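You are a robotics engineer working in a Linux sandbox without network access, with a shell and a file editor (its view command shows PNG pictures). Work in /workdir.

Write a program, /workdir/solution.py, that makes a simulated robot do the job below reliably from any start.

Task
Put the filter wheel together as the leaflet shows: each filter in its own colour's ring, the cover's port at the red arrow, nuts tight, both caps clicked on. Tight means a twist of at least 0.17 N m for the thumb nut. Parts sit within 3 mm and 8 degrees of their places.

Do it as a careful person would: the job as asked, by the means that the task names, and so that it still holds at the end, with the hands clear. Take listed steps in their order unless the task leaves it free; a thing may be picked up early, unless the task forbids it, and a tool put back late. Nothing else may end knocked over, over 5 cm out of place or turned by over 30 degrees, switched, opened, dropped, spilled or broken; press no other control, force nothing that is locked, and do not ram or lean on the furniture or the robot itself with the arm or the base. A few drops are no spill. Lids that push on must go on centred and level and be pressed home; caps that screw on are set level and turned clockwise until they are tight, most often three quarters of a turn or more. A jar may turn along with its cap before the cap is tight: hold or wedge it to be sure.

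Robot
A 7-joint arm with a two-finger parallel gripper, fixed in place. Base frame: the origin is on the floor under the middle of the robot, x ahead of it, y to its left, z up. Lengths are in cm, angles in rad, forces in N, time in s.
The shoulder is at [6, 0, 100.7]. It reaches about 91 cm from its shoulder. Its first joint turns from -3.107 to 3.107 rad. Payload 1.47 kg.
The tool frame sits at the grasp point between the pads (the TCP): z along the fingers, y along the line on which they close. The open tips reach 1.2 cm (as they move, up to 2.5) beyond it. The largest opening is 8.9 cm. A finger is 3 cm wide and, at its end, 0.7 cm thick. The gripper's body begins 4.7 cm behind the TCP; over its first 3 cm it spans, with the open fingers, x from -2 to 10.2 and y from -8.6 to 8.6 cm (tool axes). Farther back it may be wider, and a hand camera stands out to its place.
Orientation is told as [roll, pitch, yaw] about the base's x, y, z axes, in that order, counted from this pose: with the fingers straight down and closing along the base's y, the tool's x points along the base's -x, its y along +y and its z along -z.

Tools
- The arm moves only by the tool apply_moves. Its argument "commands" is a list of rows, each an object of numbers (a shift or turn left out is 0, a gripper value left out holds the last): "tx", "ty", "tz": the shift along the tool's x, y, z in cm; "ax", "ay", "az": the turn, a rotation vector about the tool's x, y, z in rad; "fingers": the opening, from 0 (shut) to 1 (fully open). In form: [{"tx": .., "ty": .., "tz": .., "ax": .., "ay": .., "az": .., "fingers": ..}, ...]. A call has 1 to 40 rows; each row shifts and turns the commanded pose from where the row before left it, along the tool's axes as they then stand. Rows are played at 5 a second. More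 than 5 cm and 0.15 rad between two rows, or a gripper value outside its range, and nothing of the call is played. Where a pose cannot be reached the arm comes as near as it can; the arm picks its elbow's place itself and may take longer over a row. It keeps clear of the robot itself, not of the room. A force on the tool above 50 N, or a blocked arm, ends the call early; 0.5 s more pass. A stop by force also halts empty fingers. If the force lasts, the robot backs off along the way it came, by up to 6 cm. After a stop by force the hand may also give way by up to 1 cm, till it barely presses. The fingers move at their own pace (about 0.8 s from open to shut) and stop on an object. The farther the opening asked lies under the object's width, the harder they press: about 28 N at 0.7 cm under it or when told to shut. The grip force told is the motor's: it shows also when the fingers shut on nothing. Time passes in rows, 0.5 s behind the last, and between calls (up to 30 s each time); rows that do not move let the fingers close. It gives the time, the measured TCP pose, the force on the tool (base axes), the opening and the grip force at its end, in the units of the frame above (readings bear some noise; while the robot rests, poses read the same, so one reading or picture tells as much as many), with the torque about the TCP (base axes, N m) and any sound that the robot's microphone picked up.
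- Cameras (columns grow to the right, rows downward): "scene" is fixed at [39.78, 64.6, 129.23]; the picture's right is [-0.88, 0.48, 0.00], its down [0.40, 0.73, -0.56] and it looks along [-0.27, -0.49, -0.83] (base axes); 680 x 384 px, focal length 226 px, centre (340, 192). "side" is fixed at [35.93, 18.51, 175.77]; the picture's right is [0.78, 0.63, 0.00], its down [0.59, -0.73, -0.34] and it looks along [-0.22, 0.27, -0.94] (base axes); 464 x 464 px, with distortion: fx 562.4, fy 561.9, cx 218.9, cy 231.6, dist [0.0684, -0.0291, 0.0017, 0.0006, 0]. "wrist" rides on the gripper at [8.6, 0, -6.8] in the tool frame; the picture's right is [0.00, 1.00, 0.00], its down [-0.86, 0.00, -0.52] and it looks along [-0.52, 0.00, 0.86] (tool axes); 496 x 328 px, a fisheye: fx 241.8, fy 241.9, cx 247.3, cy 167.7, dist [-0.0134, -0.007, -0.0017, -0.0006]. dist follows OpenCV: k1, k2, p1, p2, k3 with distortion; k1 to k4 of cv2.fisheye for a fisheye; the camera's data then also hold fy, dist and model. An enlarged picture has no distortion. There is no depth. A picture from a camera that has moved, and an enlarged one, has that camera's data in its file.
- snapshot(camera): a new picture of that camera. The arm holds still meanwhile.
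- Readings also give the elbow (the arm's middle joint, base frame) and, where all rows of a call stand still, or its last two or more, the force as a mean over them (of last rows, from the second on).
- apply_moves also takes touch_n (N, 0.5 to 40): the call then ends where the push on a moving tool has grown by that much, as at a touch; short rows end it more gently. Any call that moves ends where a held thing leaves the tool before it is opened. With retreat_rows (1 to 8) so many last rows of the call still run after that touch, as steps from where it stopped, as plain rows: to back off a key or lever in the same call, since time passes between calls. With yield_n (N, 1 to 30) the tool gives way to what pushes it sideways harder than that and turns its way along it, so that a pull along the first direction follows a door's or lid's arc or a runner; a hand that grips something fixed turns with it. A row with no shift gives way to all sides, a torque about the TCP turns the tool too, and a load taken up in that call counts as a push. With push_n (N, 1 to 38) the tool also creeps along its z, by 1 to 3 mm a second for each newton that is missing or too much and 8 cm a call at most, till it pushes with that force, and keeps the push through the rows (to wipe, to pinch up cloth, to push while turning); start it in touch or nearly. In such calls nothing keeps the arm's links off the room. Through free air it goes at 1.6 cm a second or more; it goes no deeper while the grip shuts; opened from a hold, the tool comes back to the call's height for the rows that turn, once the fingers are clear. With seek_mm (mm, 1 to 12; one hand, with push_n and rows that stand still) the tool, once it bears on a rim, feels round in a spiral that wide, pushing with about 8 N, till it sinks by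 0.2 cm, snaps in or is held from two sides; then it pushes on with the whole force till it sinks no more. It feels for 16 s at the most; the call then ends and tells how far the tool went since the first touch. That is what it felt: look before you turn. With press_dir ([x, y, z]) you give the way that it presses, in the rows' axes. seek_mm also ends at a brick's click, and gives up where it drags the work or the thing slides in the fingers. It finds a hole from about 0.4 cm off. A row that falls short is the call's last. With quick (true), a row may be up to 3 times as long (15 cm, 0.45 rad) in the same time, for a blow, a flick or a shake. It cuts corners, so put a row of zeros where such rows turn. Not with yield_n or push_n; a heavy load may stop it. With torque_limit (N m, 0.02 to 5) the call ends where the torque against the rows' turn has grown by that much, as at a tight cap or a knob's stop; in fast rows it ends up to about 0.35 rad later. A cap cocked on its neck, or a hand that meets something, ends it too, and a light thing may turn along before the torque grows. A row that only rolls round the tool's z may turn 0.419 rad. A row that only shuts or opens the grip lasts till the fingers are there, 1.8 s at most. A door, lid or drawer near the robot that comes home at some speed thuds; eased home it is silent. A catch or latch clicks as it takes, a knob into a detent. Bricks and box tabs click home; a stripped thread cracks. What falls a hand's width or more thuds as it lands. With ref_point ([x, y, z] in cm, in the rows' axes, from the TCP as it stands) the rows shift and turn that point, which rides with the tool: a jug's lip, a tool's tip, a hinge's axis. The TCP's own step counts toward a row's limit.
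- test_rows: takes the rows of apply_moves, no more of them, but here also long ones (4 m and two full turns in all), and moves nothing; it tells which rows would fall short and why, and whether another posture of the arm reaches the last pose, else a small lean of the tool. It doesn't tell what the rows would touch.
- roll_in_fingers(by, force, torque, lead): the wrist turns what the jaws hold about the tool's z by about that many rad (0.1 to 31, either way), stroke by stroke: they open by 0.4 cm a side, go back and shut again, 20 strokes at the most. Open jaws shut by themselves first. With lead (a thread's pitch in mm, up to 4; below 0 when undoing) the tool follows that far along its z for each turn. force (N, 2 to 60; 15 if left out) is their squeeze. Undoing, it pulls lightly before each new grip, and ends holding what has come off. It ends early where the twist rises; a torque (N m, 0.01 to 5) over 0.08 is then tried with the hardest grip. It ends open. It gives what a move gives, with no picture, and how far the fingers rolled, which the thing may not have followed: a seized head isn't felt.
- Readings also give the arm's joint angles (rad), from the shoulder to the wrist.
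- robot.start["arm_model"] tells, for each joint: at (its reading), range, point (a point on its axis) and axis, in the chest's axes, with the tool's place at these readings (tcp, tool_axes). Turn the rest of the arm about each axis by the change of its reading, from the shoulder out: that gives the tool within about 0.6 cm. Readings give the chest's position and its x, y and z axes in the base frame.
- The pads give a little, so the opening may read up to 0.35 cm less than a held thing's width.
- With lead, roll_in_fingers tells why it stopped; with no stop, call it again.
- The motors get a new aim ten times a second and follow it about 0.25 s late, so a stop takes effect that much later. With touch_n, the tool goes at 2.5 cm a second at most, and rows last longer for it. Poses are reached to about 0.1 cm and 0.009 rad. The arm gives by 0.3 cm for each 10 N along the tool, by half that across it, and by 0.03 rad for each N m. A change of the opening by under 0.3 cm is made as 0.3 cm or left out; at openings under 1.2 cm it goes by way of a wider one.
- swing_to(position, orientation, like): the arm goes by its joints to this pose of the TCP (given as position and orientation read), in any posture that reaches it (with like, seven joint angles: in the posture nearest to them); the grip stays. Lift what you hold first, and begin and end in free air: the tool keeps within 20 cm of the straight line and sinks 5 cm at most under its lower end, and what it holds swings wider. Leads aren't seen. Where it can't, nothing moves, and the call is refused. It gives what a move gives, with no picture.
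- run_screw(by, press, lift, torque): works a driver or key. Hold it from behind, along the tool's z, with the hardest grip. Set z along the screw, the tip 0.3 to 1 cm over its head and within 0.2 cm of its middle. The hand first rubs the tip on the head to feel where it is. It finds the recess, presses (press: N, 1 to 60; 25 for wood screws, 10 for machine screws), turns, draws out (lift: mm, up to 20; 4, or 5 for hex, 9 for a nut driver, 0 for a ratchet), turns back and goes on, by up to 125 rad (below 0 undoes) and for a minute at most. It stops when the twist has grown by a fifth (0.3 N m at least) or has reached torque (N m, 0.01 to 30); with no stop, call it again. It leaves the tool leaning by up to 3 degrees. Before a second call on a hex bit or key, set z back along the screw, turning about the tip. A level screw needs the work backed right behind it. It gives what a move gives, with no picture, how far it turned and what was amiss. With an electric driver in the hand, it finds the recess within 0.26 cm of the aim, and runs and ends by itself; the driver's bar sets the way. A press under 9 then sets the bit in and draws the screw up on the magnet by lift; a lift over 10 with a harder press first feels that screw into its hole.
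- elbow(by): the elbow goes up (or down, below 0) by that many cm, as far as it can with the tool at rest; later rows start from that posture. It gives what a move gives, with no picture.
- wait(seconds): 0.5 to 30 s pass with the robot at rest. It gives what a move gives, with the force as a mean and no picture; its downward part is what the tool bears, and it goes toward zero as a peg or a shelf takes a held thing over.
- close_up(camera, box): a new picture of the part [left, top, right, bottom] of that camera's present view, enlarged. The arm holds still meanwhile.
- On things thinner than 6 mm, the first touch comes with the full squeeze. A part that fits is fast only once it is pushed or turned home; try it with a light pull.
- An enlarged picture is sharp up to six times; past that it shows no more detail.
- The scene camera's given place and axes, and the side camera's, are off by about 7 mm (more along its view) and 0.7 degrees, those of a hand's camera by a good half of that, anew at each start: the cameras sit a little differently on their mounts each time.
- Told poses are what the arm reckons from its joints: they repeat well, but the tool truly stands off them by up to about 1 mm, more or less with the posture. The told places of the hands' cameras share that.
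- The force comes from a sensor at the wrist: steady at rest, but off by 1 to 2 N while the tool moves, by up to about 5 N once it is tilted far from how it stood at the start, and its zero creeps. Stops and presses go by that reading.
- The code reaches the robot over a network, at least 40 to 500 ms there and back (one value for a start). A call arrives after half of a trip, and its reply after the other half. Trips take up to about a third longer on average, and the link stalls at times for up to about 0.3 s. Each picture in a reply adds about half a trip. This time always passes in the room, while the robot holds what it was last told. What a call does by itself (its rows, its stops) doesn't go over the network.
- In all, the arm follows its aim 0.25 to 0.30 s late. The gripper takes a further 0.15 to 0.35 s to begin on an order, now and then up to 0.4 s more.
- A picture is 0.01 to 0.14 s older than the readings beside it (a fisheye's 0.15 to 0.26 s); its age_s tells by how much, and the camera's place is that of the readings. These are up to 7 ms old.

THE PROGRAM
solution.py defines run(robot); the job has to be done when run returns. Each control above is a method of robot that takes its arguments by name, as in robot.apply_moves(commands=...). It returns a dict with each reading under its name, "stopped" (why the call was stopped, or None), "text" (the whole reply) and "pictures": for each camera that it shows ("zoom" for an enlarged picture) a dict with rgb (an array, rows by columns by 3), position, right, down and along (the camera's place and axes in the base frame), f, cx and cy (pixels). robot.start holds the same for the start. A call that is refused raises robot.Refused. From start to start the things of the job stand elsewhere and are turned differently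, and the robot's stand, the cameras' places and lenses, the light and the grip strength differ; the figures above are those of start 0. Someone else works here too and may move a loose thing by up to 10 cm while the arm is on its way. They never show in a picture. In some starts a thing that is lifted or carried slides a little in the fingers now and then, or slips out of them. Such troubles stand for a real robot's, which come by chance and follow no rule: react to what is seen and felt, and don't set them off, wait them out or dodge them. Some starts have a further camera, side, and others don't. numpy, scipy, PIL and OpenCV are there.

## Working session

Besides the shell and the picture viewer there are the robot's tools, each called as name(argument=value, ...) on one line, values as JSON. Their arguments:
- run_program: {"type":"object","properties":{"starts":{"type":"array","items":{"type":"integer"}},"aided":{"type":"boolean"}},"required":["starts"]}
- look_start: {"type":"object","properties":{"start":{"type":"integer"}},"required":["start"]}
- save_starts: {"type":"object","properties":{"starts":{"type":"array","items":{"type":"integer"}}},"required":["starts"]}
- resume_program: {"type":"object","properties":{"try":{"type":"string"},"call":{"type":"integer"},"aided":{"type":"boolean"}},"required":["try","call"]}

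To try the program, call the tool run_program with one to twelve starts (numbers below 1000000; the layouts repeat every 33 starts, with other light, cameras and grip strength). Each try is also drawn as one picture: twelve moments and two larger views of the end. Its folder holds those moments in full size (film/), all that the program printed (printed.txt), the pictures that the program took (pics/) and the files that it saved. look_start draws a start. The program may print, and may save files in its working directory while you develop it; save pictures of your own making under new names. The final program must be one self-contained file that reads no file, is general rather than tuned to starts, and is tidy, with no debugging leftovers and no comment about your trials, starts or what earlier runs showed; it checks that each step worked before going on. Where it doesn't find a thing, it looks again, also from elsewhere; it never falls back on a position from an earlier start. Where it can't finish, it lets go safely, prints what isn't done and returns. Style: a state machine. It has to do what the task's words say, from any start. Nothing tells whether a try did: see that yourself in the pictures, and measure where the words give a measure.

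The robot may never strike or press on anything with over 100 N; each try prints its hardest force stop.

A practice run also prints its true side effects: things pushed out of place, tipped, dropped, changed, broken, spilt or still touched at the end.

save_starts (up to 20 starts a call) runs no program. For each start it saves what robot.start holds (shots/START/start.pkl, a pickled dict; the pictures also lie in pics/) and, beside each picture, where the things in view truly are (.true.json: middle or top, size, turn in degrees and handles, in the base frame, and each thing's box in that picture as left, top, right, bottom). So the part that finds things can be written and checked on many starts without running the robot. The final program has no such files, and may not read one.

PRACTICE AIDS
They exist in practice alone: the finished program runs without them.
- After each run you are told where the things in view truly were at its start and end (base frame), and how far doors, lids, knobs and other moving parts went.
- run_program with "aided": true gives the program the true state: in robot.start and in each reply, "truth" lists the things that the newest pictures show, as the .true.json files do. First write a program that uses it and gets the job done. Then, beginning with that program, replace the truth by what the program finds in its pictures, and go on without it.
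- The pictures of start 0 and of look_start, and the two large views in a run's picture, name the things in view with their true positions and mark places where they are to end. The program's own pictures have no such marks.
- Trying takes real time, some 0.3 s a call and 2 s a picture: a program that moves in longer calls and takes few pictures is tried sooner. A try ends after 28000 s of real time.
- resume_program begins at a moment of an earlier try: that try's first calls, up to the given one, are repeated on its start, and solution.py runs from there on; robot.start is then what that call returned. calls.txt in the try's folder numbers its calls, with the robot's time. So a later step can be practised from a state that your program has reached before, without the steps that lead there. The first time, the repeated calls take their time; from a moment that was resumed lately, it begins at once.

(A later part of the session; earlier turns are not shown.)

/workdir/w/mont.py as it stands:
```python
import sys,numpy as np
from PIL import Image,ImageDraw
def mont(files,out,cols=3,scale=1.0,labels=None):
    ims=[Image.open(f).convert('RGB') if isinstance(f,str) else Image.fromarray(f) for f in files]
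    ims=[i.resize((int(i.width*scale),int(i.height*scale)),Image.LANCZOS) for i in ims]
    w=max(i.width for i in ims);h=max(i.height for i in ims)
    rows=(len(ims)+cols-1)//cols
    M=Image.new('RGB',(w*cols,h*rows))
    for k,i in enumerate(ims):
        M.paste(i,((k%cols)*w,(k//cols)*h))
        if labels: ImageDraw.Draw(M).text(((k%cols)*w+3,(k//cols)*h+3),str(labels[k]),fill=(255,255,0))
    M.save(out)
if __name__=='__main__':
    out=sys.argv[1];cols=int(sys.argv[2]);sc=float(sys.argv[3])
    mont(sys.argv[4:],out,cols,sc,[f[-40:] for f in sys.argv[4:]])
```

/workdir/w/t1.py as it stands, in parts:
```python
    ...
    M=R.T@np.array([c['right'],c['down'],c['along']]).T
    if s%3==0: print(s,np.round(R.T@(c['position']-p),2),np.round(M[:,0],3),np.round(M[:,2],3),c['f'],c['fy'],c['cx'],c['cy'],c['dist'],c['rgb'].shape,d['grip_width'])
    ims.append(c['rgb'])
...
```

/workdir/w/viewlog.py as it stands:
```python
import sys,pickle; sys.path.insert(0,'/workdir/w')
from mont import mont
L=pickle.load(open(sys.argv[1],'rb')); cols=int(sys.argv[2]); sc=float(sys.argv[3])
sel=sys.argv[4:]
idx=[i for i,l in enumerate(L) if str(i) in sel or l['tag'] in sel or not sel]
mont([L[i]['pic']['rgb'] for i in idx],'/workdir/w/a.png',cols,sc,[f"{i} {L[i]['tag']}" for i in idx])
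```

```bash
cd /workdir; sed -n '7,48p' runs/008_start0/printed.txt | sed -e "s/stopped in row.*got/STOP/" -e "s/\['stops so far: 1'\]//" | cut -c1-420;  ls runs/008_start0/pics/*zoom*.png | wc -l; F=($(ls runs/008_start0/pics/*zoom*.png)); python3 w/mont.py w/a.png 4 0.7 ${F[13]} ${F[14]} ${F[17]} ${F[18]} ${F[@]: -4}
```

```text
1.5 1.2 {'stopped': None, 'text': "would fall short: row 2 (row 2: the arm would meet the robot's body; short by 12.9 cm and 0.0 rad; another posture of the arm reaches the last pose)", 'would fall short': "row 2 (row 2: the arm would meet the robot's body; short by 12.9 cm and 0.0 rad; another posture of the arm reaches the last pose)", 'truth': [{'name': 'filter wheel base', 'centre': [13.7, 43.4, 78.6], 'size': [2
0.5 0.6 {'stopped': None, 'text': "would fall short: row 2 (row 2: the arm would meet the robot's body; short by 12.0 cm and 0.0 rad; another posture of the arm reaches the last pose)", 'would fall short': "row 2 (row 2: the arm would meet the robot's body; short by 12.0 cm and 0.0 rad; another posture of the arm reaches the last pose)", 'truth': [{'name': 'filter wheel base', 'centre': [13.7, 43.4, 78.6], 'size': [2
-1 0.3 {'stopped': None, 'text': "would fall short: row 2 (row 2: the arm would meet the robot's body; short by 12.0 cm and 0.0 rad; another posture of the arm reaches the last pose)", 'would fall short': "row 2 (row 2: the arm would meet the robot's body; short by 12.0 cm and 0.0 rad; another posture of the arm reaches the last pose)", 'truth': [{'name': 'filter wheel base', 'centre': [13.7, 43.4, 78.6], 'size': [20
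-3 0.5 {'stopped': None, 'text': "would fall short: row 2 (row 2: the arm would meet the robot's body; short by 14.9 cm and 0.0 rad; another posture of the arm reaches the last pose)", 'would fall short': "row 2 (row 2: the arm would meet the robot's body; short by 14.9 cm and 0.0 rad; another posture of the arm reaches the last pose)", 'truth': [{'name': 'filter wheel base', 'centre': [13.7, 43.4, 78.6], 'size': [20
-4 0.6 {'stopped': None, 'text': "would fall short: row 2 (row 2: the arm would meet the robot's body; short by 15.0 cm and 0.0 rad; another posture of the arm reaches the last pose)", 'would fall short': "row 2 (row 2: the arm would meet the robot's body; short by 15.0 cm and 0.0 rad; another posture of the arm reaches the last pose)", 'truth': [{'name': 'filter wheel base', 'centre': [13.7, 43.4, 78.6], 'size': [20
cal [-15.08, 37.1, 90.03] [-0.003, 0.0, -1.313] [3.054, -0.099, -0.955, 2.307, -0.099, 0.894, 0.333] 0.3 8.88 12.3 None ["out of reach, approached as far as the arm can: row 2 (row 2: the arm would meet the robot's body; short by 1.0 cm and 0.07 rad)"]
cal [-15.11, 37.22, 90.11] [-0.003, 0.0, -1.314] [3.051, -0.096, -0.955, 2.304, -0.096, 0.894, 0.332] -0.1 8.88 13.2 None ["out of reach, approached as far as the arm can: row 1 (row 1: the arm would meet the robot's body; short by 2.7 cm and 0.105 rad)"]
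cal [-9.28, 35.78, 86.97] [0.002, 0.0, -0.996] [2.803, -0.18, -0.826, 2.477, -0.188, 0.796, -0.026] 0.1 8.88 15.4 None []
cal [-12.77, 37.29, 86.99] [0.002, 0.0, -0.996] [2.847, -0.047, -0.808, 2.381, -0.051, 0.794, -0.07] 0.1 8.88 16.5 None ["out of reach, approached as far as the arm can: row 2 (row 2: the arm would meet the robot's body; short by 3.8 cm and 0.0 rad)"]
cal [-13.16, 37.1, 86.75] [0.002, 0.002, -0.783] [2.841, -0.042, -0.792, 2.384, -0.044, 0.785, -0.278] 0.0 8.88 18.1 None ["out of reach, approached as far as the arm can: row 2 (row 2: the arm would meet the robot's body; short by 0.2 cm and 0.052 rad)"]
cal [-13.16, 37.1, 86.64] [0.002, 0.0, -0.75] [2.824, -0.038, -0.775, 2.386, -0.038, 0.782, -0.314] -0.1 8.88 19.1 stopped in row 2: the arm was blocked (arm near the robot's body); the commanded pose is now the measured one ['stops so far: 1', "stopped in row 2: the arm was blocked (arm near the robot's body); the commanded pose is now the measured one"]
cal [-12.96, 37.82, 87.13] [0.004, 0.401, 0.597] [2.522, 0.089, -0.672, 2.26, 0.524, 1.009, -2.217] 0.0 8.88 22.7 None 
cal [-15.49, 36.11, 86.54] [0.0, 0.143, 0.598] [0.426, 0.056, 1.628, 2.361, 0.12, 0.805, -1.77] 0.1 8.88 26.0 None ["out of reach, approached as far as the arm can: row 3 (row 3: the arm would meet the robot's body; short by 1.4 cm and 0.122 rad)", 'stops so far: 1']
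cal [-16.22, 38.9, 87.02] [0.0, 0.003, -0.996] [0.929, 0.152, 1.178, 2.269, -0.192, 0.822, 0.089] -0.1 8.88 29.9 None 
cal [-13.57, 37.32, 84.99] [0.0, 0.001, -2.599] [0.836, 0.059, 1.22, 2.386, -0.086, 0.737, 1.576] -0.1 8.88 33.9 None 
cal [-16.62, 35.43, 87.1] [0.0, 0.396, -2.6] [0.894, 0.412, 1.51, 2.267, -0.871, 1.18, 2.37] -0.2 8.88 36.9 None 
cal [-9.16, 40.02, 85.33] [-0.005, -0.347, -2.597] [0.389, 0.949, 1.534, 2.239, -0.71, 1.061, 1.81] -0.1 8.88 39.7 None 
cal [-13.66, 35.7, 84.98] [0.0, -0.007, 2.484] [0.401, 0.225, 1.674, 2.433, -0.326, 0.754, 2.976] -0.2 8.88 43.0 None 
goto [-14.81, 36.58, 95.04] [-0.005, -0.002, -2.002] [0.433, 0.691, 1.876, 2.203, -0.688, 1.26, 1.496] -0.5 8.88 46.8 None 
goto [45.05, 36.11, 95.18] [0.0, 0.0, -1.569] [-0.323, 1.239, 1.803, 1.717, -1.204, 1.738, -0.106] -0.1 8.88 50.8 None 
goto [45.08, 36.12, 85.22] [0.0, 0.001, -1.569] [-0.356, 1.36, 1.658, 1.845, -1.344, 1.595, -0.072] 0.0 8.88 52.5 None 
grip [45.08, 36.13, 85.24] [0.0, 0.0, -1.569] [-0.356, 1.36, 1.658, 1.845, -1.344, 1.595, -0.072] -0.1 8.88 53.9 None 
goto [45.11, 36.07, 77.44] [0.0, 0.0, -1.569] [-0.358, 1.45, 1.527, 1.88, -1.47, 1.492, -0.056] -0.1 8.88 55.6 None 
touch [45.11, 36.1, 75.22] [0.0, 0.0, -1.569] [-0.351, 1.466, 1.482, 1.878, -1.497, 1.454, -0.054] 0.3 8.88 59.8 STOP"]
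rest [45.13, 36.1, 75.22] [0.0, 0.0, -1.569] [-0.351, 1.466, 1.482, 1.878, -1.497, 1.454, -0.054] 0.0 8.88 60.9 None 
goto [44.96, 36.03, 84.99] [0.0, 0.0, -1.569] [-0.361, 1.351, 1.648, 1.854, -1.339, 1.581, -0.07] -0.3 8.88 62.5 None 
grip [44.96, 36.03, 84.98] [0.0, 0.0, -1.569] [-0.361, 1.351, 1.648, 1.854, -1.339, 1.581, -0.07] -0.3 4.2 64.8 None 
goto [44.99, 35.99, 77.2] [0.0, 0.0, -1.569] [-0.36, 1.44, 1.515, 1.887, -1.464, 1.477, -0.054] -0.1 4.2 66.5 None 
touch [45.01, 36.01, 76.35] [0.0, 0.0, -1.569] [-0.356, 1.445, 1.497, 1.885, -1.473, 1.463, -0.054] 0.3 4.2 68.7 STOP"]
rest [45.02, 36.01, 76.35] [0.0, 0.0, -1.569] [-0.356, 1.445, 1.497, 1.885, -1.473, 1.463, -0.054] 0.0 4.2 69.8 None 
goto [44.95, 36.01, 85.01] [0.0, 0.0, -1.569] [-0.363, 1.346, 1.644, 1.854, -1.333, 1.578, -0.072] -0.2 4.2 71.4 None 
grip [44.95, 36.01, 85.01] [0.0, 0.0, -1.569] [-0.363, 1.346, 1.644, 1.854, -1.333, 1.578, -0.072] -0.2 2.8 73.2 None 
goto [44.99, 35.98, 77.23] [0.0, 0.0, -1.569] [-0.36, 1.431, 1.51, 1.887, -1.457, 1.47, -0.054] -0.3 2.8 74.9 None 
touch [44.99, 35.97, 76.47] [0.0, 0.0, -1.569] [-0.358, 1.435, 1.494, 1.887, -1.464, 1.456, -0.054] 0.1 2.8 77.1 STOP"]
rest [44.99, 35.97, 76.47] [0.0, 0.0, -1.569] [-0.358, 1.435, 1.494, 1.887, -1.466, 1.456, -0.054] -0.2 2.8 78.2 None 
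goto [44.93, 36.07, 85.0] [0.0, 0.0, -1.569] [-0.361, 1.337, 1.639, 1.854, -1.328, 1.569, -0.072] -0.5 2.8 79.8 None 
grip [44.93, 36.07, 84.99] [0.0, 0.0, -1.569] [-0.361, 1.337, 1.639, 1.854, -1.328, 1.569, -0.072] -0.4 0.0 81.8 None 
goto [44.96, 36.03, 77.19] [0.0, 0.0, -1.569] [-0.358, 1.424, 1.504, 1.887, -1.452, 1.463, -0.054] -0.2 0.0 83.5 None 
touch [44.94, 36.04, 76.42] [0.0, 0.0, -1.569] [-0.356, 1.429, 1.489, 1.887, -1.461, 1.449, -0.052] 0.1 0.0 85.7 STOP"]
rest [44.95, 36.04, 76.42] [0.0, 0.0, -1.569] [-0.356, 1.429, 1.489, 1.887, -1.461, 1.449, -0.052] -0.2 0.0 86.8 None 
goto [45.0, 36.03, 84.99] [0.002, 0.0, -1.569] [-0.363, 1.328, 1.632, 1.854, -1.321, 1.56, -0.075] -0.2 0.0 88.5 None 
grip [45.01, 36.03, 84.98] [0.002, 0.0, -1.569] [-0.363, 1.328, 1.632, 1.854, -1.321, 1.56, -0.075] -0.2 8.88 90.9 None 
37
```

View /workdir/w/a.png

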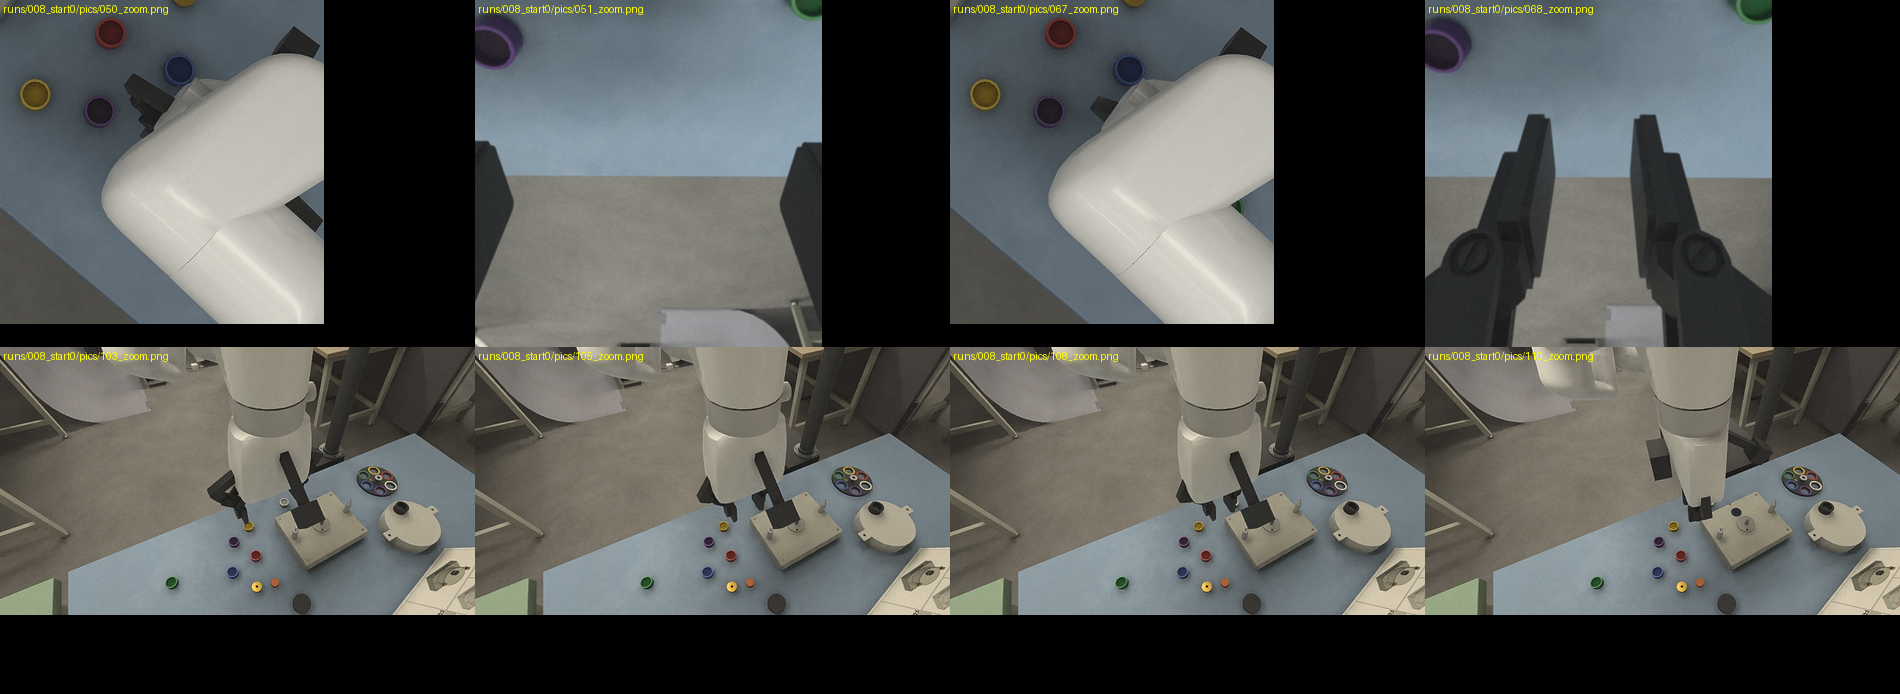

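```bash
cd /workdir
mkdir -p src; cat > src/10_geometry.py <<'E'
import itertools

import cv2
import numpy as np
from scipy.optimize import linear_sum_assignment
from scipy.spatial.transform import Rotation

UP = np.array([0.0, 0.0, 1.0])
FINGERS_DOWN = np.diag([-1.0, 1.0, -1.0])


# ------------------------------------------------------------------ geometry

def turn(vector):
    return Rotation.from_rotvec(vector).as_matrix()


def turn_of(matrix):
    return Rotation.from_matrix(matrix).as_rotvec()


def unit(v):
    return v / np.maximum(np.linalg.norm(v, axis=-1, keepdims=True), 1e-12)


def wrap(angle):
    return (angle + np.pi) % (2 * np.pi) - np.pi


def heading(angle):
    return np.stack([np.cos(angle), np.sin(angle), np.zeros_like(angle, float)], -1)


class Pose:
    """A place p and a turn R; `a @ b` chains poses and `a(points)` carries points out of a's frame."""

    def __init__(self, p=(0, 0, 0), R=None):
        self.p = np.array(p, float)
        self.R = np.eye(3) if R is None else np.array(R, float)

    def __call__(self, points):
        return np.asarray(points, float) @ self.R.T + self.p

    def __matmul__(self, other):
        return Pose(self(other.p), self.R @ other.R)

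    @property
    def inv(self):
        return Pose(-self.p @ self.R, self.R.T)

    @property
    def yaw(self):
        return np.arctan2(self.R[1, 0], self.R[0, 0])

    @property
    def tilt(self):
        return np.arccos(np.clip(self.R[2, 2], -1, 1))

    def shifted(self, by):
        return Pose(self.p + by, self.R)

    def raised(self, by):
        return self.shifted(by * UP)

    def at_height(self, z):
        return self.raised(z - self.p[2])


def upright(p, yaw=0.0):
    return Pose(p, turn(yaw * UP))


def hand_down(p, yaw):
    """The tool at p with its fingers straight down; the camera then stands out towards yaw + pi."""
    return Pose(p, turn(yaw * UP) @ FINGERS_DOWN)


def hand_yaw(tool):
    return np.arctan2(-tool.R[0, 1], tool.R[1, 1])


class Cylinder:
    """An upright solid in a part's frame."""

    def __init__(self, radius, low, high, x=0.0, y=0.0):
        self.radius, self.low, self.high, self.xy = radius, low, high, np.array([x, y])

    def distance(self, points):
        side = np.linalg.norm(points[..., :2] - self.xy, axis=-1) - self.radius
        ends = np.maximum(self.low - points[..., 2], points[..., 2] - self.high)
        return np.where(np.minimum(side, ends) > 0, np.hypot(side, ends), np.maximum(side, ends))

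    def hides(self, points, eye, margin):
        ray, start = eye - points, points[:, :2] - self.xy
        a, b = (np.array([[self.low - margin], [self.high + margin]]) - points[:, 2]) / (ray[:, 2] + 1e-9)
        first, last = np.clip(np.minimum(a, b), 0, 1), np.clip(np.maximum(a, b), 0, 1)
        nearest = np.clip(-(start * ray[:, :2]).sum(1) / ((ray[:, :2] ** 2).sum(1) + 1e-9), first, last)
        return (last > first) & (np.linalg.norm(start + nearest[:, None] * ray[:, :2], axis=1) < self.radius + margin)

    def outline(self):
        ring = self.radius * heading(np.linspace(0, 2 * np.pi, 24, endpoint=False))
        return np.concatenate([ring + [*self.xy, z] for z in (self.low, self.high)])


class Box:
    """A solid with its faces square to its frame's axes."""

    def __init__(self, corner, opposite):
        self.low, self.high = np.minimum(corner, opposite), np.maximum(corner, opposite)

    def distance(self, points):
        out = np.maximum(self.low - points, points - self.high)
        return np.linalg.norm(np.maximum(out, 0), axis=-1) + np.minimum(out.max(-1), 0)

    def hides(self, points, eye, margin):
        ray = eye - points + 1e-9
        a, b = (self.low - margin - points) / ray, (self.high + margin - points) / ray
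        return np.maximum(np.minimum(a, b).max(1), 0) < np.minimum(np.maximum(a, b).min(1), 1)

    def outline(self):
        steps = [np.linspace(a, b, n) for a, b, n in zip(self.low, self.high, (5, 5, 3))]
        return np.array(list(itertools.product(*steps)))


class Shape:
    """A part as the edges that a camera sees of it, and as solids that hide things or stand in the way."""

    def __init__(self, *solids):
        self.solids, self.walls = list(solids), []
        self.points, self.tangents, self.outward = (np.zeros((0, 3)) for _ in range(3))

    def _add(self, points, tangents, outward):
        self.points, self.tangents, self.outward = (
            np.concatenate(pair) for pair in ((self.points, points), (self.tangents, tangents), (self.outward, outward)))
        return self

    def rim(self, radius, z, x=0.0, y=0.0, foot=False, count=None):
        """A level circle; a foot is the lower end of a wall, seen only on the camera's side."""
        count = count or int(np.clip(36 * radius, 16, 120))
        out = heading((np.arange(count) + 0.3) * 2 * np.pi / count)
        return self._add(radius * out + [x, y, z], np.cross(UP, out), out * foot)

    def line(self, a, b, count=20):
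        a, b = np.array(a, float), np.array(b, float)
        points = a + np.linspace(0, 1, count + 2)[1:-1, None] * (b - a)
        return self._add(points, np.tile(unit(b - a), (count, 1)), np.zeros((count, 3)))

    def wall(self, radius, low, high, x=0.0, y=0.0, count=8):
        """The two outlines of an upright cylinder."""
        self.walls.append((radius, np.linspace(low, high, count + 2)[1:-1], np.array([x, y, 0.0])))
        return self

    def __add__(self, other):
        both = Shape(*self.solids, *other.solids)
        both.walls = self.walls + other.walls
        return both._add(self.points, self.tangents, self.outward)._add(other.points, other.tangents, other.outward)

    def edges(self, eye):
        """The points and tangents of the edges seen from `eye` (in the part's frame)."""
        seen = ~self.outward.any(1) | ((unit(eye - self.points) * self.outward).sum(1) > 0.08)
        points, tangents = [self.points[seen]], [self.tangents[seen]]
        for radius, heights, foot in self.walls:
            to_eye = eye - foot
            away = np.hypot(*to_eye[:2])
            if away > radius + 0.2 * abs(to_eye[2]):
                for side in (-1, 1):
                    angle = np.arctan2(to_eye[1], to_eye[0]) + side * np.arccos(radius / away)
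                    points.append(foot + radius * heading(angle) + heights[:, None] * UP)
                    tangents.append(np.tile(UP, (len(heights), 1)))
        points, tangents = np.concatenate(points), np.concatenate(tangents)
        seen = ~self.hides(points, eye, -0.03)
        return points[seen], tangents[seen]

    def hides(self, points, eye, margin):
        hidden = np.zeros(len(points), bool)
        for solid in self.solids:
            hidden |= solid.hides(points, eye, margin)
        return hidden

    def distance(self, points):
        return np.min([solid.distance(points) for solid in self.solids], axis=0)

    def outline(self):
        return np.concatenate([solid.outline() for solid in self.solids])


E
cat > src/30_vision.py <<'E'
# -------------------------------------------------------------------- vision

def camera_pose(picture):
    u, _, vt = np.linalg.svd(np.array([picture["right"], picture["down"], picture["along"]], float).T)
    return Pose(picture["position"], u @ vt)


def to_pixels(lens, rays):
    """Directions in a camera's frame as pixels, for a pinhole or a fisheye."""
    off_axis = np.maximum(np.hypot(rays[..., 0], rays[..., 1]), 1e-9)
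    if lens.get("model") == "fisheye":
        angle = np.arctan2(off_axis, rays[..., 2])
        spread = angle * np.polyval([*lens["dist"][::-1], 1], np.minimum(angle, 1.5) ** 2) / off_axis
    else:
        spread = 1 / np.maximum(rays[..., 2], 1e-3)
    return rays[..., :2] * spread[..., None] * [lens["f"], lens.get("fy", lens["f"])] + [lens["cx"], lens["cy"]]


def to_rays(lens, pixels):
    flat = (pixels - [lens["cx"], lens["cy"]]) / [lens["f"], lens.get("fy", lens["f"])]
    if lens.get("model") != "fisheye":
        return unit(np.c_[flat, np.ones(len(flat))])
    angle = bent = np.linalg.norm(flat, axis=1)
    for _ in range(4):
        angle = bent / np.polyval([*lens["dist"][::-1], 1], angle ** 2)
    return np.c_[unit(flat) * np.sin(angle)[:, None], np.cos(angle)]


class View:
    """A picture of the hand's camera, the tool's pose at that moment, and what is known to block the sight."""

    def __init__(self, picture, tool, mount, blockers=()):
        self.lens, self.tool, self.mount, self.blockers = picture, tool, mount, list(blockers)
        self.image = cv2.GaussianBlur(picture["rgb"].astype(np.float32), (0, 0), 1.0)
        self.size = np.array(self.image.shape[1::-1])

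    @property
    def camera(self):
        return self.tool @ self.mount

    def pixels(self, points):
        return to_pixels(self.lens, self.camera.inv(points))

    def sees(self, points, blockers=()):
        pixels = self.pixels(points)
        seen = ((pixels > 3) & (pixels < self.size - 4)).all(1) & (unit(self.camera.inv(points))[:, 2] > 0.55)
        for shape, pose in (*self.blockers, *blockers):
            seen &= ~shape.hides(pose.inv(points), pose.inv(self.camera.p), 0.05)
        return seen

    def sample(self, pixels):
        grid = np.atleast_3d(pixels).astype(np.float32) if pixels.ndim == 3 else pixels[None].astype(np.float32)
        colours = cv2.remap(self.image, grid[..., 0], grid[..., 1], cv2.INTER_CUBIC, borderMode=cv2.BORDER_REPLICATE)
        return colours if pixels.ndim == 3 else colours[0]

    def colours(self, points):
        """The colours of those points that are in sight."""
        points = points[self.sees(points)]
        return self.sample(self.pixels(points)) if len(points) else np.zeros((0, 3))

    def match(self, shape, pose, reach):
        """Seeks the shape's edges within `reach` cm of where `pose` puts them.

        Gives the points that were matched (part's frame), for each the normal of the plane through the camera
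        and the edge found (camera's frame), their weights, and how many points were in sight.
        """
        own, tangents = shape.edges(pose.inv(self.camera.p))
        seen = self.sees(pose(own))
        own, tangents = own[seen], tangents[seen]
        if len(own) < 3:
            return np.zeros((0, 3)), np.zeros((0, 3)), np.zeros(0), 0
        pixels = self.pixels(pose(own))
        along = unit(self.pixels(pose(own + 0.01 * tangents)) - pixels)
        across = along[:, ::-1] * [-1, 1]
        grain = np.median(np.linalg.norm(pose(own) - self.camera.p, axis=1)) / self.lens["f"]
        span = int(np.clip(reach / grain, 3, 40))
        steps = np.arange(-span - 1.5, span + 1.6, 0.5)
        lines = pixels[:, None] + steps[:, None] * across[:, None]
        profile = sum(self.sample(lines + side * along[:, None]) for side in (-2, 0, 2)) / 3
        slope = np.linalg.norm(profile[:, 4:] - profile[:, :-4], axis=2) / 2
        before, here, after, steps = slope[:, :-2], slope[:, 1:-1], slope[:, 2:], steps[3:-3]
        merit = np.sqrt(here) * np.exp(-0.5 * (steps / (0.8 * span)) ** 2) * ((here >= before) & (here > after))
        best = np.arange(len(own)), merit.argmax(1)
        shift = 0.25 * (before[best] - after[best]) / np.minimum(before[best] - 2 * here[best] + after[best], -1e-6)
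        found = pixels + (steps[best[1]] + np.clip(shift, -0.5, 0.5))[:, None] * across
        normals = unit(np.cross(to_rays(self.lens, found), to_rays(self.lens, found + along)))
        good = (merit[best] > 0) & (here[best] > 1.2)
        weights = here[best] ** 2 / (here[best] ** 2 + 6) / np.hypot(0.012, 0.5 * grain) ** 2
        return own[good], normals[good], weights[good], len(own)

    def misses(self, own, normals, pose):
        """How far each matched point lies off its edge (cm), and the direction in which that is measured."""
        normals = normals @ self.camera.R.T
        return ((pose(own) - self.camera.p) * normals).sum(1), normals

    def plan(self, centre, span, grain):
        """Edge directions (as doubled angles) on the level plane through `centre`, as a map `span` cm each way."""
        steps = np.arange(-round(span / grain), round(span / grain) + 1) * grain
        points = centre + np.stack([*np.meshgrid(steps, steps), np.zeros((len(steps),) * 2)], -1)
        shrink = grain * self.lens["f"] / np.linalg.norm(centre - self.camera.p)
        image = cv2.GaussianBlur(self.image, (0, 0), 0.5 * shrink) if shrink > 2 else self.image
        pixels = self.pixels(points).astype(np.float32)
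        flat = cv2.remap(image, pixels[..., 0], pixels[..., 1], cv2.INTER_LINEAR, borderMode=cv2.BORDER_REPLICATE)
        dx, dy = (cv2.Sobel(flat, cv2.CV_32F, *order, scale=1 / 8) for order in ((1, 0), (0, 1)))
        xx, yy, xy = (dx * dx).sum(2), (dy * dy).sum(2), (dx * dy).sum(2)
        gain = self.sees(points.reshape(-1, 3)).reshape(xx.shape) / (xx + yy + (0.04 * flat.mean(2) + 1) ** 2)
        return [(part * gain).astype(np.float32) for part in (yy - xx, -2 * xy)]


class Fit:
    """A fitted pose, the share of the shape's edges that the pictures bear out, and how many were in sight."""

    def __init__(self, pose, support, count):
        self.pose, self.support, self.count = pose, support, count


def fit(views, shape, pose, slack, reaches=(0.3, 0.2, 0.12, 0.07, 0.05), prior=None, frame=np.eye(3)):
    """Moves a shape onto the edges in the views.

    `slack` tells how far it may stray from `prior` (or the first pose): three shifts and three turns in `frame`.
    """
    prior = prior or pose
    axes = np.kron(np.eye(2), frame)
    stiffness = axes @ np.diag(1 / np.square(np.maximum(slack, 1e-5))) @ axes.T
    for reach in reaches:
        matches = [(view, *view.match(shape, pose, reach)) for view in views]
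        for _ in range(4):
            normal = stiffness.copy()
            push = stiffness @ np.r_[prior.p - pose.p, turn_of(prior.R @ pose.R.T)]
            for view, own, normals, weights, _ in matches:
                miss, direction = view.misses(own, normals, pose)
                weights = SHARED_ERROR * weights / (1 + miss ** 2 / ((0.25 * reach) ** 2 + 1 / weights))
                slopes = np.c_[direction, np.cross(own @ pose.R.T, direction)]
                normal += (slopes.T * weights) @ slopes
                push -= slopes.T @ (weights * miss)
            step = np.linalg.solve(normal, push)
            pose = Pose(pose.p + step[:3], turn(step[3:]) @ pose.R)
    borne_out = count = 0
    for view in views:
        own, normals, _, seen = view.match(shape, pose, 0.15)
        grain = np.linalg.norm(pose.p - view.camera.p) / view.lens["f"]
        borne_out += np.sum(np.abs(view.misses(own, normals, pose)[0]) < max(0.035, 0.9 * grain))
        count += seen
    return Fit(pose, borne_out / max(count, 20), count)


def locate(views, shape, centre, span, yaws=(0.0,), grain=0.25, most=1):
    """Searches `span` cm around `centre` for an upright shape; gives up to `most` (score, pose), best first."""
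    points, tangents = shape.points[~shape.outward.any(1)], shape.tangents[~shape.outward.any(1)]
    half = int(np.abs(points[:, :2]).max() * 1.42 / grain) + 2
    levels = np.round(points[:, 2], 1)
    found = []
    for view in views:
        plans = {z: view.plan(centre + z * UP, span + half * grain, grain) for z in np.unique(levels)}
        scores = []
        for yaw in yaws:
            cells = np.round(upright((0, 0, 0), yaw)(points)[:, :2] / grain).astype(int) + half
            angles = 2 * (np.arctan2(tangents[:, 1], tangents[:, 0]) + yaw)
            score = 0
            for z, plan in plans.items():
                for channel, values in zip(plan, (np.cos(angles), np.sin(angles))):
                    stencil = np.zeros((2 * half + 1,) * 2, np.float32)
                    np.add.at(stencil, (cells[levels == z, 1], cells[levels == z, 0]), values[levels == z] / len(points))
                    score = score + cv2.matchTemplate(channel, stencil, cv2.TM_CCORR)
            scores.append(score)
        best, turns = np.max(scores, 0), np.argmax(scores, 0)
        for _ in range(most):
            row, column = np.unravel_index(best.argmax(), best.shape)
            offset = (np.array([column, row, 0]) - [best.shape[1] // 2, best.shape[0] // 2, 0]) * grain
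            found.append((float(best[row, column]), upright(centre + offset, yaws[turns[row, column]])))
            cv2.circle(best, (int(column), int(row)), int(1.5 / grain), -1.0, -1)
    return sorted(found, key=lambda pair: -pair[0])


def calibrate(views, shape, pose, mount):
    """Corrects the camera's mount (in place) from several views of one resting part; gives the part's fit."""
    told = Pose(mount.p, mount.R)
    poses = [fit([view], shape, pose, (2, 2, 2, 0.03, 0.03, 0.1), (0.6, 0.4, 0.3, 0.2, 0.1)).pose for view in views]
    slack = np.r_[50, 50, 50, 0.004, 0.004, 5, [0.6] * 3, [0.012] * 3]
    arm_error = np.diag(1 / np.square([0.02] * 3 + [0.0008] * 3))
    for reach in (0.1, 0.07, 0.05):
        matches = [view.match(shape, start, reach) for view, start in zip(views, poses)]
        for _ in range(4):
            normal = np.diag(1 / slack ** 2)
            push = normal @ np.r_[0, 0, 0, np.cross(pose.R[:, 2], UP), told.p - mount.p, turn_of(told.R @ mount.R.T)]
            for view, start, (own, normals, weights, _) in zip(views, poses, matches):
                weights = weights / (1 + view.misses(own, normals, start)[0] ** 2 * weights) * SHARED_ERROR
                miss, direction = view.misses(own, normals, pose)
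                camera = np.c_[direction @ view.tool.R, np.cross(pose(own) - view.camera.p, direction) @ view.tool.R]
                slopes = np.c_[direction, np.cross(own @ pose.R.T, direction), -camera]
                weighted = camera.T * weights
                shared = np.diag(weights) - weighted.T @ np.linalg.solve(weighted @ camera + arm_error, weighted)
                normal += slopes.T @ shared @ slopes
                push -= slopes.T @ shared @ miss
            step = np.linalg.solve(normal, push)
            pose = Pose(pose.p + step[:3], turn(step[3:6]) @ pose.R)
            before = [view.camera for view in views]
            mount.p, mount.R = mount.p + step[6:9], turn(step[9:]) @ mount.R
            poses = [view.camera @ old.inv @ start for view, old, start in zip(views, before, poses)]
        poses = [fit([view], shape, start, (1, 1, 1, 0.05, 0.05, 0.05), (reach,)).pose for view, start in zip(views, poses)]
    return fit(views, shape, pose, (1, 1, 1, 0.004, 0.004, 0.1), (0.07,))


E
cat > src/20_parts.py <<'E'
SHARED_ERROR = 0.1
E
cat > w/build.sh <<'E'
#!/bin/sh
cd /workdir; cat src/*.py > main.py
E
chmod +x w/build.sh; w/build.sh
cat > w/c1.py <<'E'
import sys,pickle,time; sys.path.insert(0,'/workdir'); sys.path.insert(0,'/workdir/w')
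from main import *
np.set_printoptions(precision=3,suppress=True,linewidth=150)
def tool_of(r): return Pose(r['position'],Rotation.from_euler('xyz',r['orientation']).as_matrix()@FINGERS_DOWN)
D=Shape(Cylinder(6.6,-.8,0),Cylinder(1.2,0,1.2))
for k in range(6):
    c=4.5*heading((k+.5)*np.pi/3); D.rim(1.96,0,*c[:2],count=40).rim(1.495,0,*c[:2],count=32)
D.rim(.487,0,2.1).rim(.28,0,2.1).rim(1.2,1.22).rim(.535,1.22).rim(6.6,0)
L=pickle.load(open('runs/008_start0/log.pkl','rb'))
ms=[tool_of(l).inv@camera_pose(l['pic']) for l in L]
told=Pose(np.mean([m.p for m in ms],0),turn(np.mean([turn_of(m.R) for m in ms],0)))
def views(L,mount): return [View(l['pic'],camera_pose(l['pic'])@told.inv,mount) for l in L]
if __name__=='__main__':
  print('told',told.p,np.std([m.p for m in ms],0),np.std([turn_of(m.R) for m in ms],0))
  for sel in (range(13),[0,2,3,4,8,9,12],[2,6,8,9,10,11,12],[6,8,10,11,12],[6,10,11,8],[2,8,9,11]):
    mount=Pose(told.p,told.R); V=views([L[i] for i in sel],mount); t=time.time()
    f=calibrate(V,D,upright([-14.8,36.6,74.8],-.506),mount)
    print(list(sel),'%.1fs'%(time.time()-t),mount.p,turn_of(mount.R@told.R.T)*1000,f.pose.p,round(f.pose.yaw,4),round(f.pose.tilt,4),round(f.support,2))
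    if len(sel)==13:
        pickle.dump((mount.p,mount.R),open('w/m1.pkl','wb'))
        for v in V:
            g=fit([v],D,f.pose,(1,1,1,.05,.05,.1),(.1,.05)); print('    ',g.pose.p-f.pose.p,turn_of(g.pose.R@f.pose.R.T)*1000,round(g.support,2))
E
python3 w/c1.py
```

```text
told [ 8.699  0.005 -6.825] [0.047 0.066 0.011] [0.001 0.001 0.001]
[0, 1, 2, 3, 4, 5, 6, 7, 8, 9, 10, 11, 12] 5.4s [ 8.5    0.026 -5.861] [ -2.875   0.182 -15.942] [-14.85   36.615  74.575] -0.5042 0.0052 0.48
     [-0.031  0.051  0.047] [ 2.7    2.279 -1.335] 0.96
     [-0.036  0.057  0.033] [ 2.893  0.202 -0.423] 0.97
     [-0.058 -0.032  0.039] [ 1.608  1.638 -0.236] 1.0
     [-0.025 -0.005  0.043] [ 2.686  2.206 -0.401] 0.97
     [-0.003 -0.002  0.059] [ 2.378  3.411 -1.237] 0.96
     [ 0.004 -0.023  0.064] [2.034 3.315 0.361] 0.96
     [0.084 0.016 0.043] [-0.229 10.191 -1.827] 0.98
     [ 0.078 -0.005  0.058] [-3.822  9.958 -0.008] 0.99
     [-0.015  0.03   0.069] [ 1.921  2.537 -0.195] 0.96
     [-0.029  0.173  0.063] [-3.958 -4.363 -0.483] 1.0
     [ 0.037  0.174 -0.003] [-15.301  -2.919  -1.236] 0.86
     [-0.029  0.171  0.062] [-0.713 -2.958 -0.456] 0.95
     [0.078 0.043 0.122] [ 12.643 -18.006 -19.413] 0.35
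[0, 2, 3, 4, 8, 9, 12] 2.4s [ 8.284 -0.025 -6.444] [-9.75  10.62   1.428] [-14.931  36.578  75.042] -0.5213 0.0166 0.53
[2, 6, 8, 9, 10, 11, 12] 1.7s [ 8.354  0.04  -6.176] [ -0.268  11.529 -17.645] [-14.832  36.603  74.567] -0.5009 0.0118 0.22
[6, 8, 10, 11, 12] 1.2s [ 8.303 -0.719 -6.216] [ -7.422  11.675 -73.51 ] [-14.788  36.643  74.677] -0.4469 0.0193 0.26
[6, 10, 11, 8] 1.0s [ 8.602 -0.162 -6.055] [ -2.654  -2.431 -34.951] [-14.776  36.698  74.737] -0.4878 0.007 0.38
[2, 8, 9, 11] 0.8s [ 8.592  0.294 -5.437] [3.762 2.681 3.83 ] [-14.959  36.716  73.998] -0.5225 0.0108 0.34
```

```bash
cd /workdir; cat > w/c2.py <<'E'
from c1 import *
for i,m in enumerate(ms[:29]): print(i,L[i]['tag'],m.p,turn_of(m.R@told.R.T)*1000,L[i]['position'],L[i]['orientation'])
for sel in (range(12),[0,2,3,4,8,9],[2,6,8,9,10,11],[6,8,10,11]):
    mount=Pose(told.p,told.R); V=views([L[i] for i in sel],mount); t=time.time()
    f=calibrate(V,D,upright([-14.8,36.6,74.8],-.506),mount)
    print(list(sel),'%.1fs'%(time.time()-t),mount.p,turn_of(mount.R@told.R.T)*1000,f.pose.p,round(f.pose.yaw,4),round(f.pose.tilt,4),round(f.support,2))
    if len(sel)==12:
        pickle.dump((mount.p,mount.R),open('w/m1.pkl','wb'))
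        for v in V:
            g=fit([v],D,f.pose,(1,1,1,.05,.05,.1),(.1,.05)); print('    ',g.pose.p-f.pose.p,turn_of(g.pose.R@f.pose.R.T)*1000,round(g.support,2))
E
python3 w/c2.py
```

```text
0 disc [ 8.714  0.033 -6.81 ] [ 0.5   -1.075 -0.416] [-15.08, 37.1, 90.03] [-0.003, 0.0, -1.313]
1 disc [ 8.717  0.015 -6.82 ] [ 0.525  0.56  -0.454] [-15.11, 37.22, 90.11] [-0.003, 0.0, -1.314]
2 disc [ 8.743  0.054 -6.84 ] [-0.108  0.032  0.218] [-9.28, 35.78, 86.97] [0.002, 0.0, -0.996]
3 disc [ 8.735  0.048 -6.82 ] [-0.485  0.284  0.316] [-12.77, 37.29, 86.99] [0.002, 0.0, -0.996]
4 disc [ 8.725  0.091 -6.822] [ 0.209 -1.242  1.03 ] [-13.16, 37.1, 86.75] [0.002, 0.002, -0.783]
5 disc [ 8.694  0.074 -6.85 ] [ 0.307  0.124 -0.615] [-13.16, 37.1, 86.64] [0.002, 0.0, -0.75]
6 disc [ 8.613  0.111 -6.83 ] [ 0.56  -0.414 -0.975] [-12.96, 37.82, 87.13] [0.004, 0.401, 0.597]
7 disc [ 8.627  0.084 -6.83 ] [ 0.748 -0.347 -0.001] [-15.49, 36.11, 86.54] [0.0, 0.143, 0.598]
8 disc [ 8.736  0.046 -6.834] [ 0.589 -0.492  1.382] [-16.22, 38.9, 87.02] [0.0, 0.003, -0.996]
9 disc [ 8.699 -0.084 -6.821] [-0.533  0.642  0.305] [-13.57, 37.32, 84.99] [0.0, 0.001, -2.599]
10 disc [ 8.704 -0.085 -6.799] [-1.103  0.024  0.869] [-16.62, 35.43, 87.1] [0.0, 0.396, -2.6]
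11 disc [ 8.713 -0.069 -6.841] [ 0.501 -0.638 -0.557] [-9.16, 40.02, 85.33] [-0.005, -0.347, -2.597]
12 disc [ 8.594 -0.066 -6.82 ] [0.747 0.571 0.491] [-13.66, 35.7, 84.98] [0.0, -0.007, 2.484]
13 fingers [ 8.75  -0.024 -6.82 ] [-0.499  0.956  0.435] [45.08, 36.13, 85.24] [0.0, 0.0, -1.569]
14 fingers [ 8.74  -0.014 -6.83 ] [-0.471  0.099  0.292] [44.96, 36.03, 84.98] [0.0, 0.0, -1.569]
15 fingers [ 8.75   0.006 -6.83 ] [-0.471 -0.262  0.292] [44.95, 36.01, 85.01] [0.0, 0.0, -1.569]
16 fingers [ 8.75  -0.014 -6.83 ] [-0.682 -0.348  0.284] [44.93, 36.07, 84.99] [0.0, 0.0, -1.569]
17 filter [ 8.687  0.089 -6.818] [-0.997 -0.954 -0.89 ] [31.97, 49.97, 85.89] [-0.002, -0.002, -0.002]
18 shaftcap [ 8.687  0.089 -6.818] [-0.904 -0.954 -0.864] [31.97, 49.97, 85.89] [-0.002, -0.002, -0.002]
19 nut [ 8.687  0.089 -6.818] [-0.997 -0.954 -0.89 ] [31.97, 49.97, 85.89] [-0.002, -0.002, -0.002]
20 dust [ 8.677  0.089 -6.818] [-0.954 -0.954 -0.864] [31.97, 49.97, 85.89] [-0.002, -0.002, -0.002]
21 filter [ 8.747 -0.019 -6.818] [ 0.723  0.066 -0.048] [32.0, 50.0, 85.94] [0.004, -0.002, -1.567]
22 shaftcap [ 8.747 -0.019 -6.818] [ 0.722  0.092 -0.048] [32.0, 50.0, 85.94] [0.004, -0.002, -1.567]
23 nut [ 8.747 -0.019 -6.818] [ 0.723  0.118 -0.048] [32.0, 50.0, 85.94] [0.004, -0.002, -1.567]
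24 dust [ 8.747 -0.019 -6.818] [ 0.723  0.066 -0.048] [32.0, 50.0, 85.94] [0.004, -0.002, -1.567]
25 filter [ 8.638 -0.084 -6.837] [0.208 1.253 0.304] [32.01, 50.01, 85.87] [0.002, 0.005, -3.096]
26 shaftcap [ 8.638 -0.084 -6.837] [0.139 1.295 0.184] [32.01, 50.01, 85.87] [0.002, 0.005, -3.096]
27 nut [ 8.638 -0.084 -6.837] [0.141 1.227 0.185] [32.01, 50.01, 85.87] [0.002, 0.005, -3.096]
28 dust [ 8.638 -0.084 -6.837] [0.141 1.227 0.136] [32.01, 50.01, 85.87] [0.002, 0.005, -3.096]
[0, 1, 2, 3, 4, 5, 6, 7, 8, 9, 10, 11] 2.8s [ 8.617  0.185 -5.847] [ 0.122 -5.406 -8.342] [-14.839  36.659  74.638] -0.5121 0.0012 0.66
     [-0.015  0.013  0.02 ] [ 1.68   2.267 -0.987] 0.97
     [-0.021  0.017  0.007] [ 1.899  0.307 -0.081] 0.97
     [-0.038  0.002  0.003] [ 0.541 -0.213  0.065] 1.0
     [-0.016  0.003  0.018] [ 1.628  0.35  -0.075] 0.97
     [-0.001  0.009  0.031] [ 1.575  0.21  -0.893] 0.96
     [ 0.004 -0.012  0.035] [ 1.299 -0.028  0.653] 0.96
     [ 0.066 -0.01   0.034] [3.516 1.124 0.227] 0.98
     [ 0.043 -0.037  0.046] [1.293 1.824 0.822] 0.99
     [-0.019  0.011  0.057] [0.883 0.671 0.14 ] 0.96
     [0.003 0.114 0.043] [ 0.795  0.56  -0.015] 1.0
     [0.044 0.14  0.037] [-0.464  0.945 -0.18 ] 1.0
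     [-0.002  0.126  0.039] [ 1.533  0.635 -0.257] 0.94
[0, 2, 3, 4, 8, 9] 1.4s [ 8.743  0.186 -6.825] [  2.37  -11.346   0.814] [-14.971  36.63   75.679] -0.521 0.0064 0.69
[2, 6, 8, 9, 10, 11] 1.3s [ 8.605  0.269 -6.057] [ 2.736 -1.221 -3.712] [-14.819  36.672  74.608] -0.5148 0.0031 0.29
[6, 8, 10, 11] 0.8s [ 8.602 -0.162 -6.055] [ -2.654  -2.431 -34.951] [-14.776  36.698  74.737] -0.4878 0.007 0.38
```

```bash
cd /workdir; cat > w/c3.py <<'E'
from c1 import *
def views(L,mount): return [View(l['pic'],Pose(l['position'],camera_pose(l['pic']).R@told.R.T),mount) for l in L]
L5=[l for l in pickle.load(open('runs/005_start0/log.pkl','rb')) if l['tag']=='disc']
for LL in (L[:12],L5,L5+L[:4]):
    mount=Pose(told.p,told.R); V=views(LL,mount); t=time.time()
    f=calibrate(V,D,upright([-14.8,36.6,74.8],-.506),mount)
    print('%.1fs'%(time.time()-t),mount.p,turn_of(mount.R@told.R.T)*1000,f.pose.p,round(f.pose.yaw,4),round(f.pose.tilt,4),round(f.support,2))
    for v in V:
        g=fit([v],D,f.pose,(1,1,1,.05,.05,.1),(.2,.1,.05)); print('    ',round(hand_yaw(v.tool),2),g.pose.p-f.pose.p,turn_of(g.pose.R@f.pose.R.T)*1000,round(g.support,2))
E
python3 w/c3.py; python3 w/viewlog.py runs/008_start0/log.pkl 4 1 13 14 15 16
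```

```text
4.2s [ 8.552  0.418 -5.973] [ 4.952 -3.227  0.048] [-14.805  36.631  74.742] -0.5196 0.0022 0.86
     -1.31 [-0.017  0.022  0.029] [ 2.484  4.311 -1.898] 0.96
     -1.31 [-0.003  0.018  0.02 ] [ 2.768  2.331 -0.989] 0.97
     -1.0 [-0.008  0.034  0.022] [-0.218  1.813 -0.806] 1.0
     -1.0 [0.001 0.013 0.043] [ 0.871  2.396 -0.98 ] 0.97
     -0.78 [-0.012  0.02   0.038] [-0.225  1.942 -1.801] 0.96
     -0.75 [-0.019  0.019  0.026] [-0.746  1.687 -0.229] 0.96
     0.6 [ 0.045 -0.047  0.044] [-4.013 -4.49   1.878] 0.98
     0.6 [-0.011 -0.045  0.044] [-4.86  -2.883  0.68 ] 0.99
     -1.0 [-0.001  0.005  0.043] [ 0.091  2.753 -0.738] 0.96
     -2.6 [ 0.024 -0.011  0.055] [ 6.123 -1.911 -0.948] 1.0
     -2.6 [0.018 0.009 0.043] [ 7.257 -0.206  1.469] 1.0
     -2.6 [0.027 0.045 0.023] [ 3.978 -3.452 -2.282] 0.94
1.6s [ 8.57   0.311 -6.825] [ 0.145 -5.315 -1.226] [-14.78   36.628  75.633] -0.5191 0.0007 0.98
     -0.58 [ 0.002 -0.012  0.008] [-0.022 -0.033 -0.665] 0.94
     -1.78 [ 0.001  0.001 -0.006] [ 0.053 -0.032  0.102] 0.98
     -2.98 [ 0.017  0.007 -0.005] [-0.035 -0.359  0.131] 1.0
     2.24 [-0.008 -0.001  0.001] [-0.104 -0.031  0.383] 1.0
     2.24 [-0.008 -0.001  0.009] [ 0.04  -0.189 -0.357] 1.0
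2.3s [ 8.504  0.458 -6.974] [ 3.672 -1.281  7.589] [-14.785  36.636  75.701] -0.5272 0.0016 0.87
     -0.58 [-0.007 -0.01   0.053] [-1.783  4.129 -1.415] 0.94
     -1.78 [0.009 0.018 0.042] [ 3.71   1.366 -0.605] 0.98
     -2.98 [0.047 0.013 0.041] [ 3.101 -4.93  -0.606] 1.0
     2.24 [ 0.021 -0.017  0.043] [-2.025 -6.361 -0.364] 1.0
     2.24 [ 0.021 -0.017  0.051] [-1.923 -6.545 -1.09 ] 1.0
     -1.31 [-0.033  0.014  0.053] [ 2.73   4.948 -1.901] 0.96
     -1.31 [-0.02   0.008  0.043] [ 2.969  2.995 -1.01 ] 0.97
     -1.0 [-0.018  0.062  0.048] [ 0.143  3.201 -0.813] 1.0
     -1.0 [-0.021  0.013  0.065] [ 1.208  3.788 -0.984] 0.97
```

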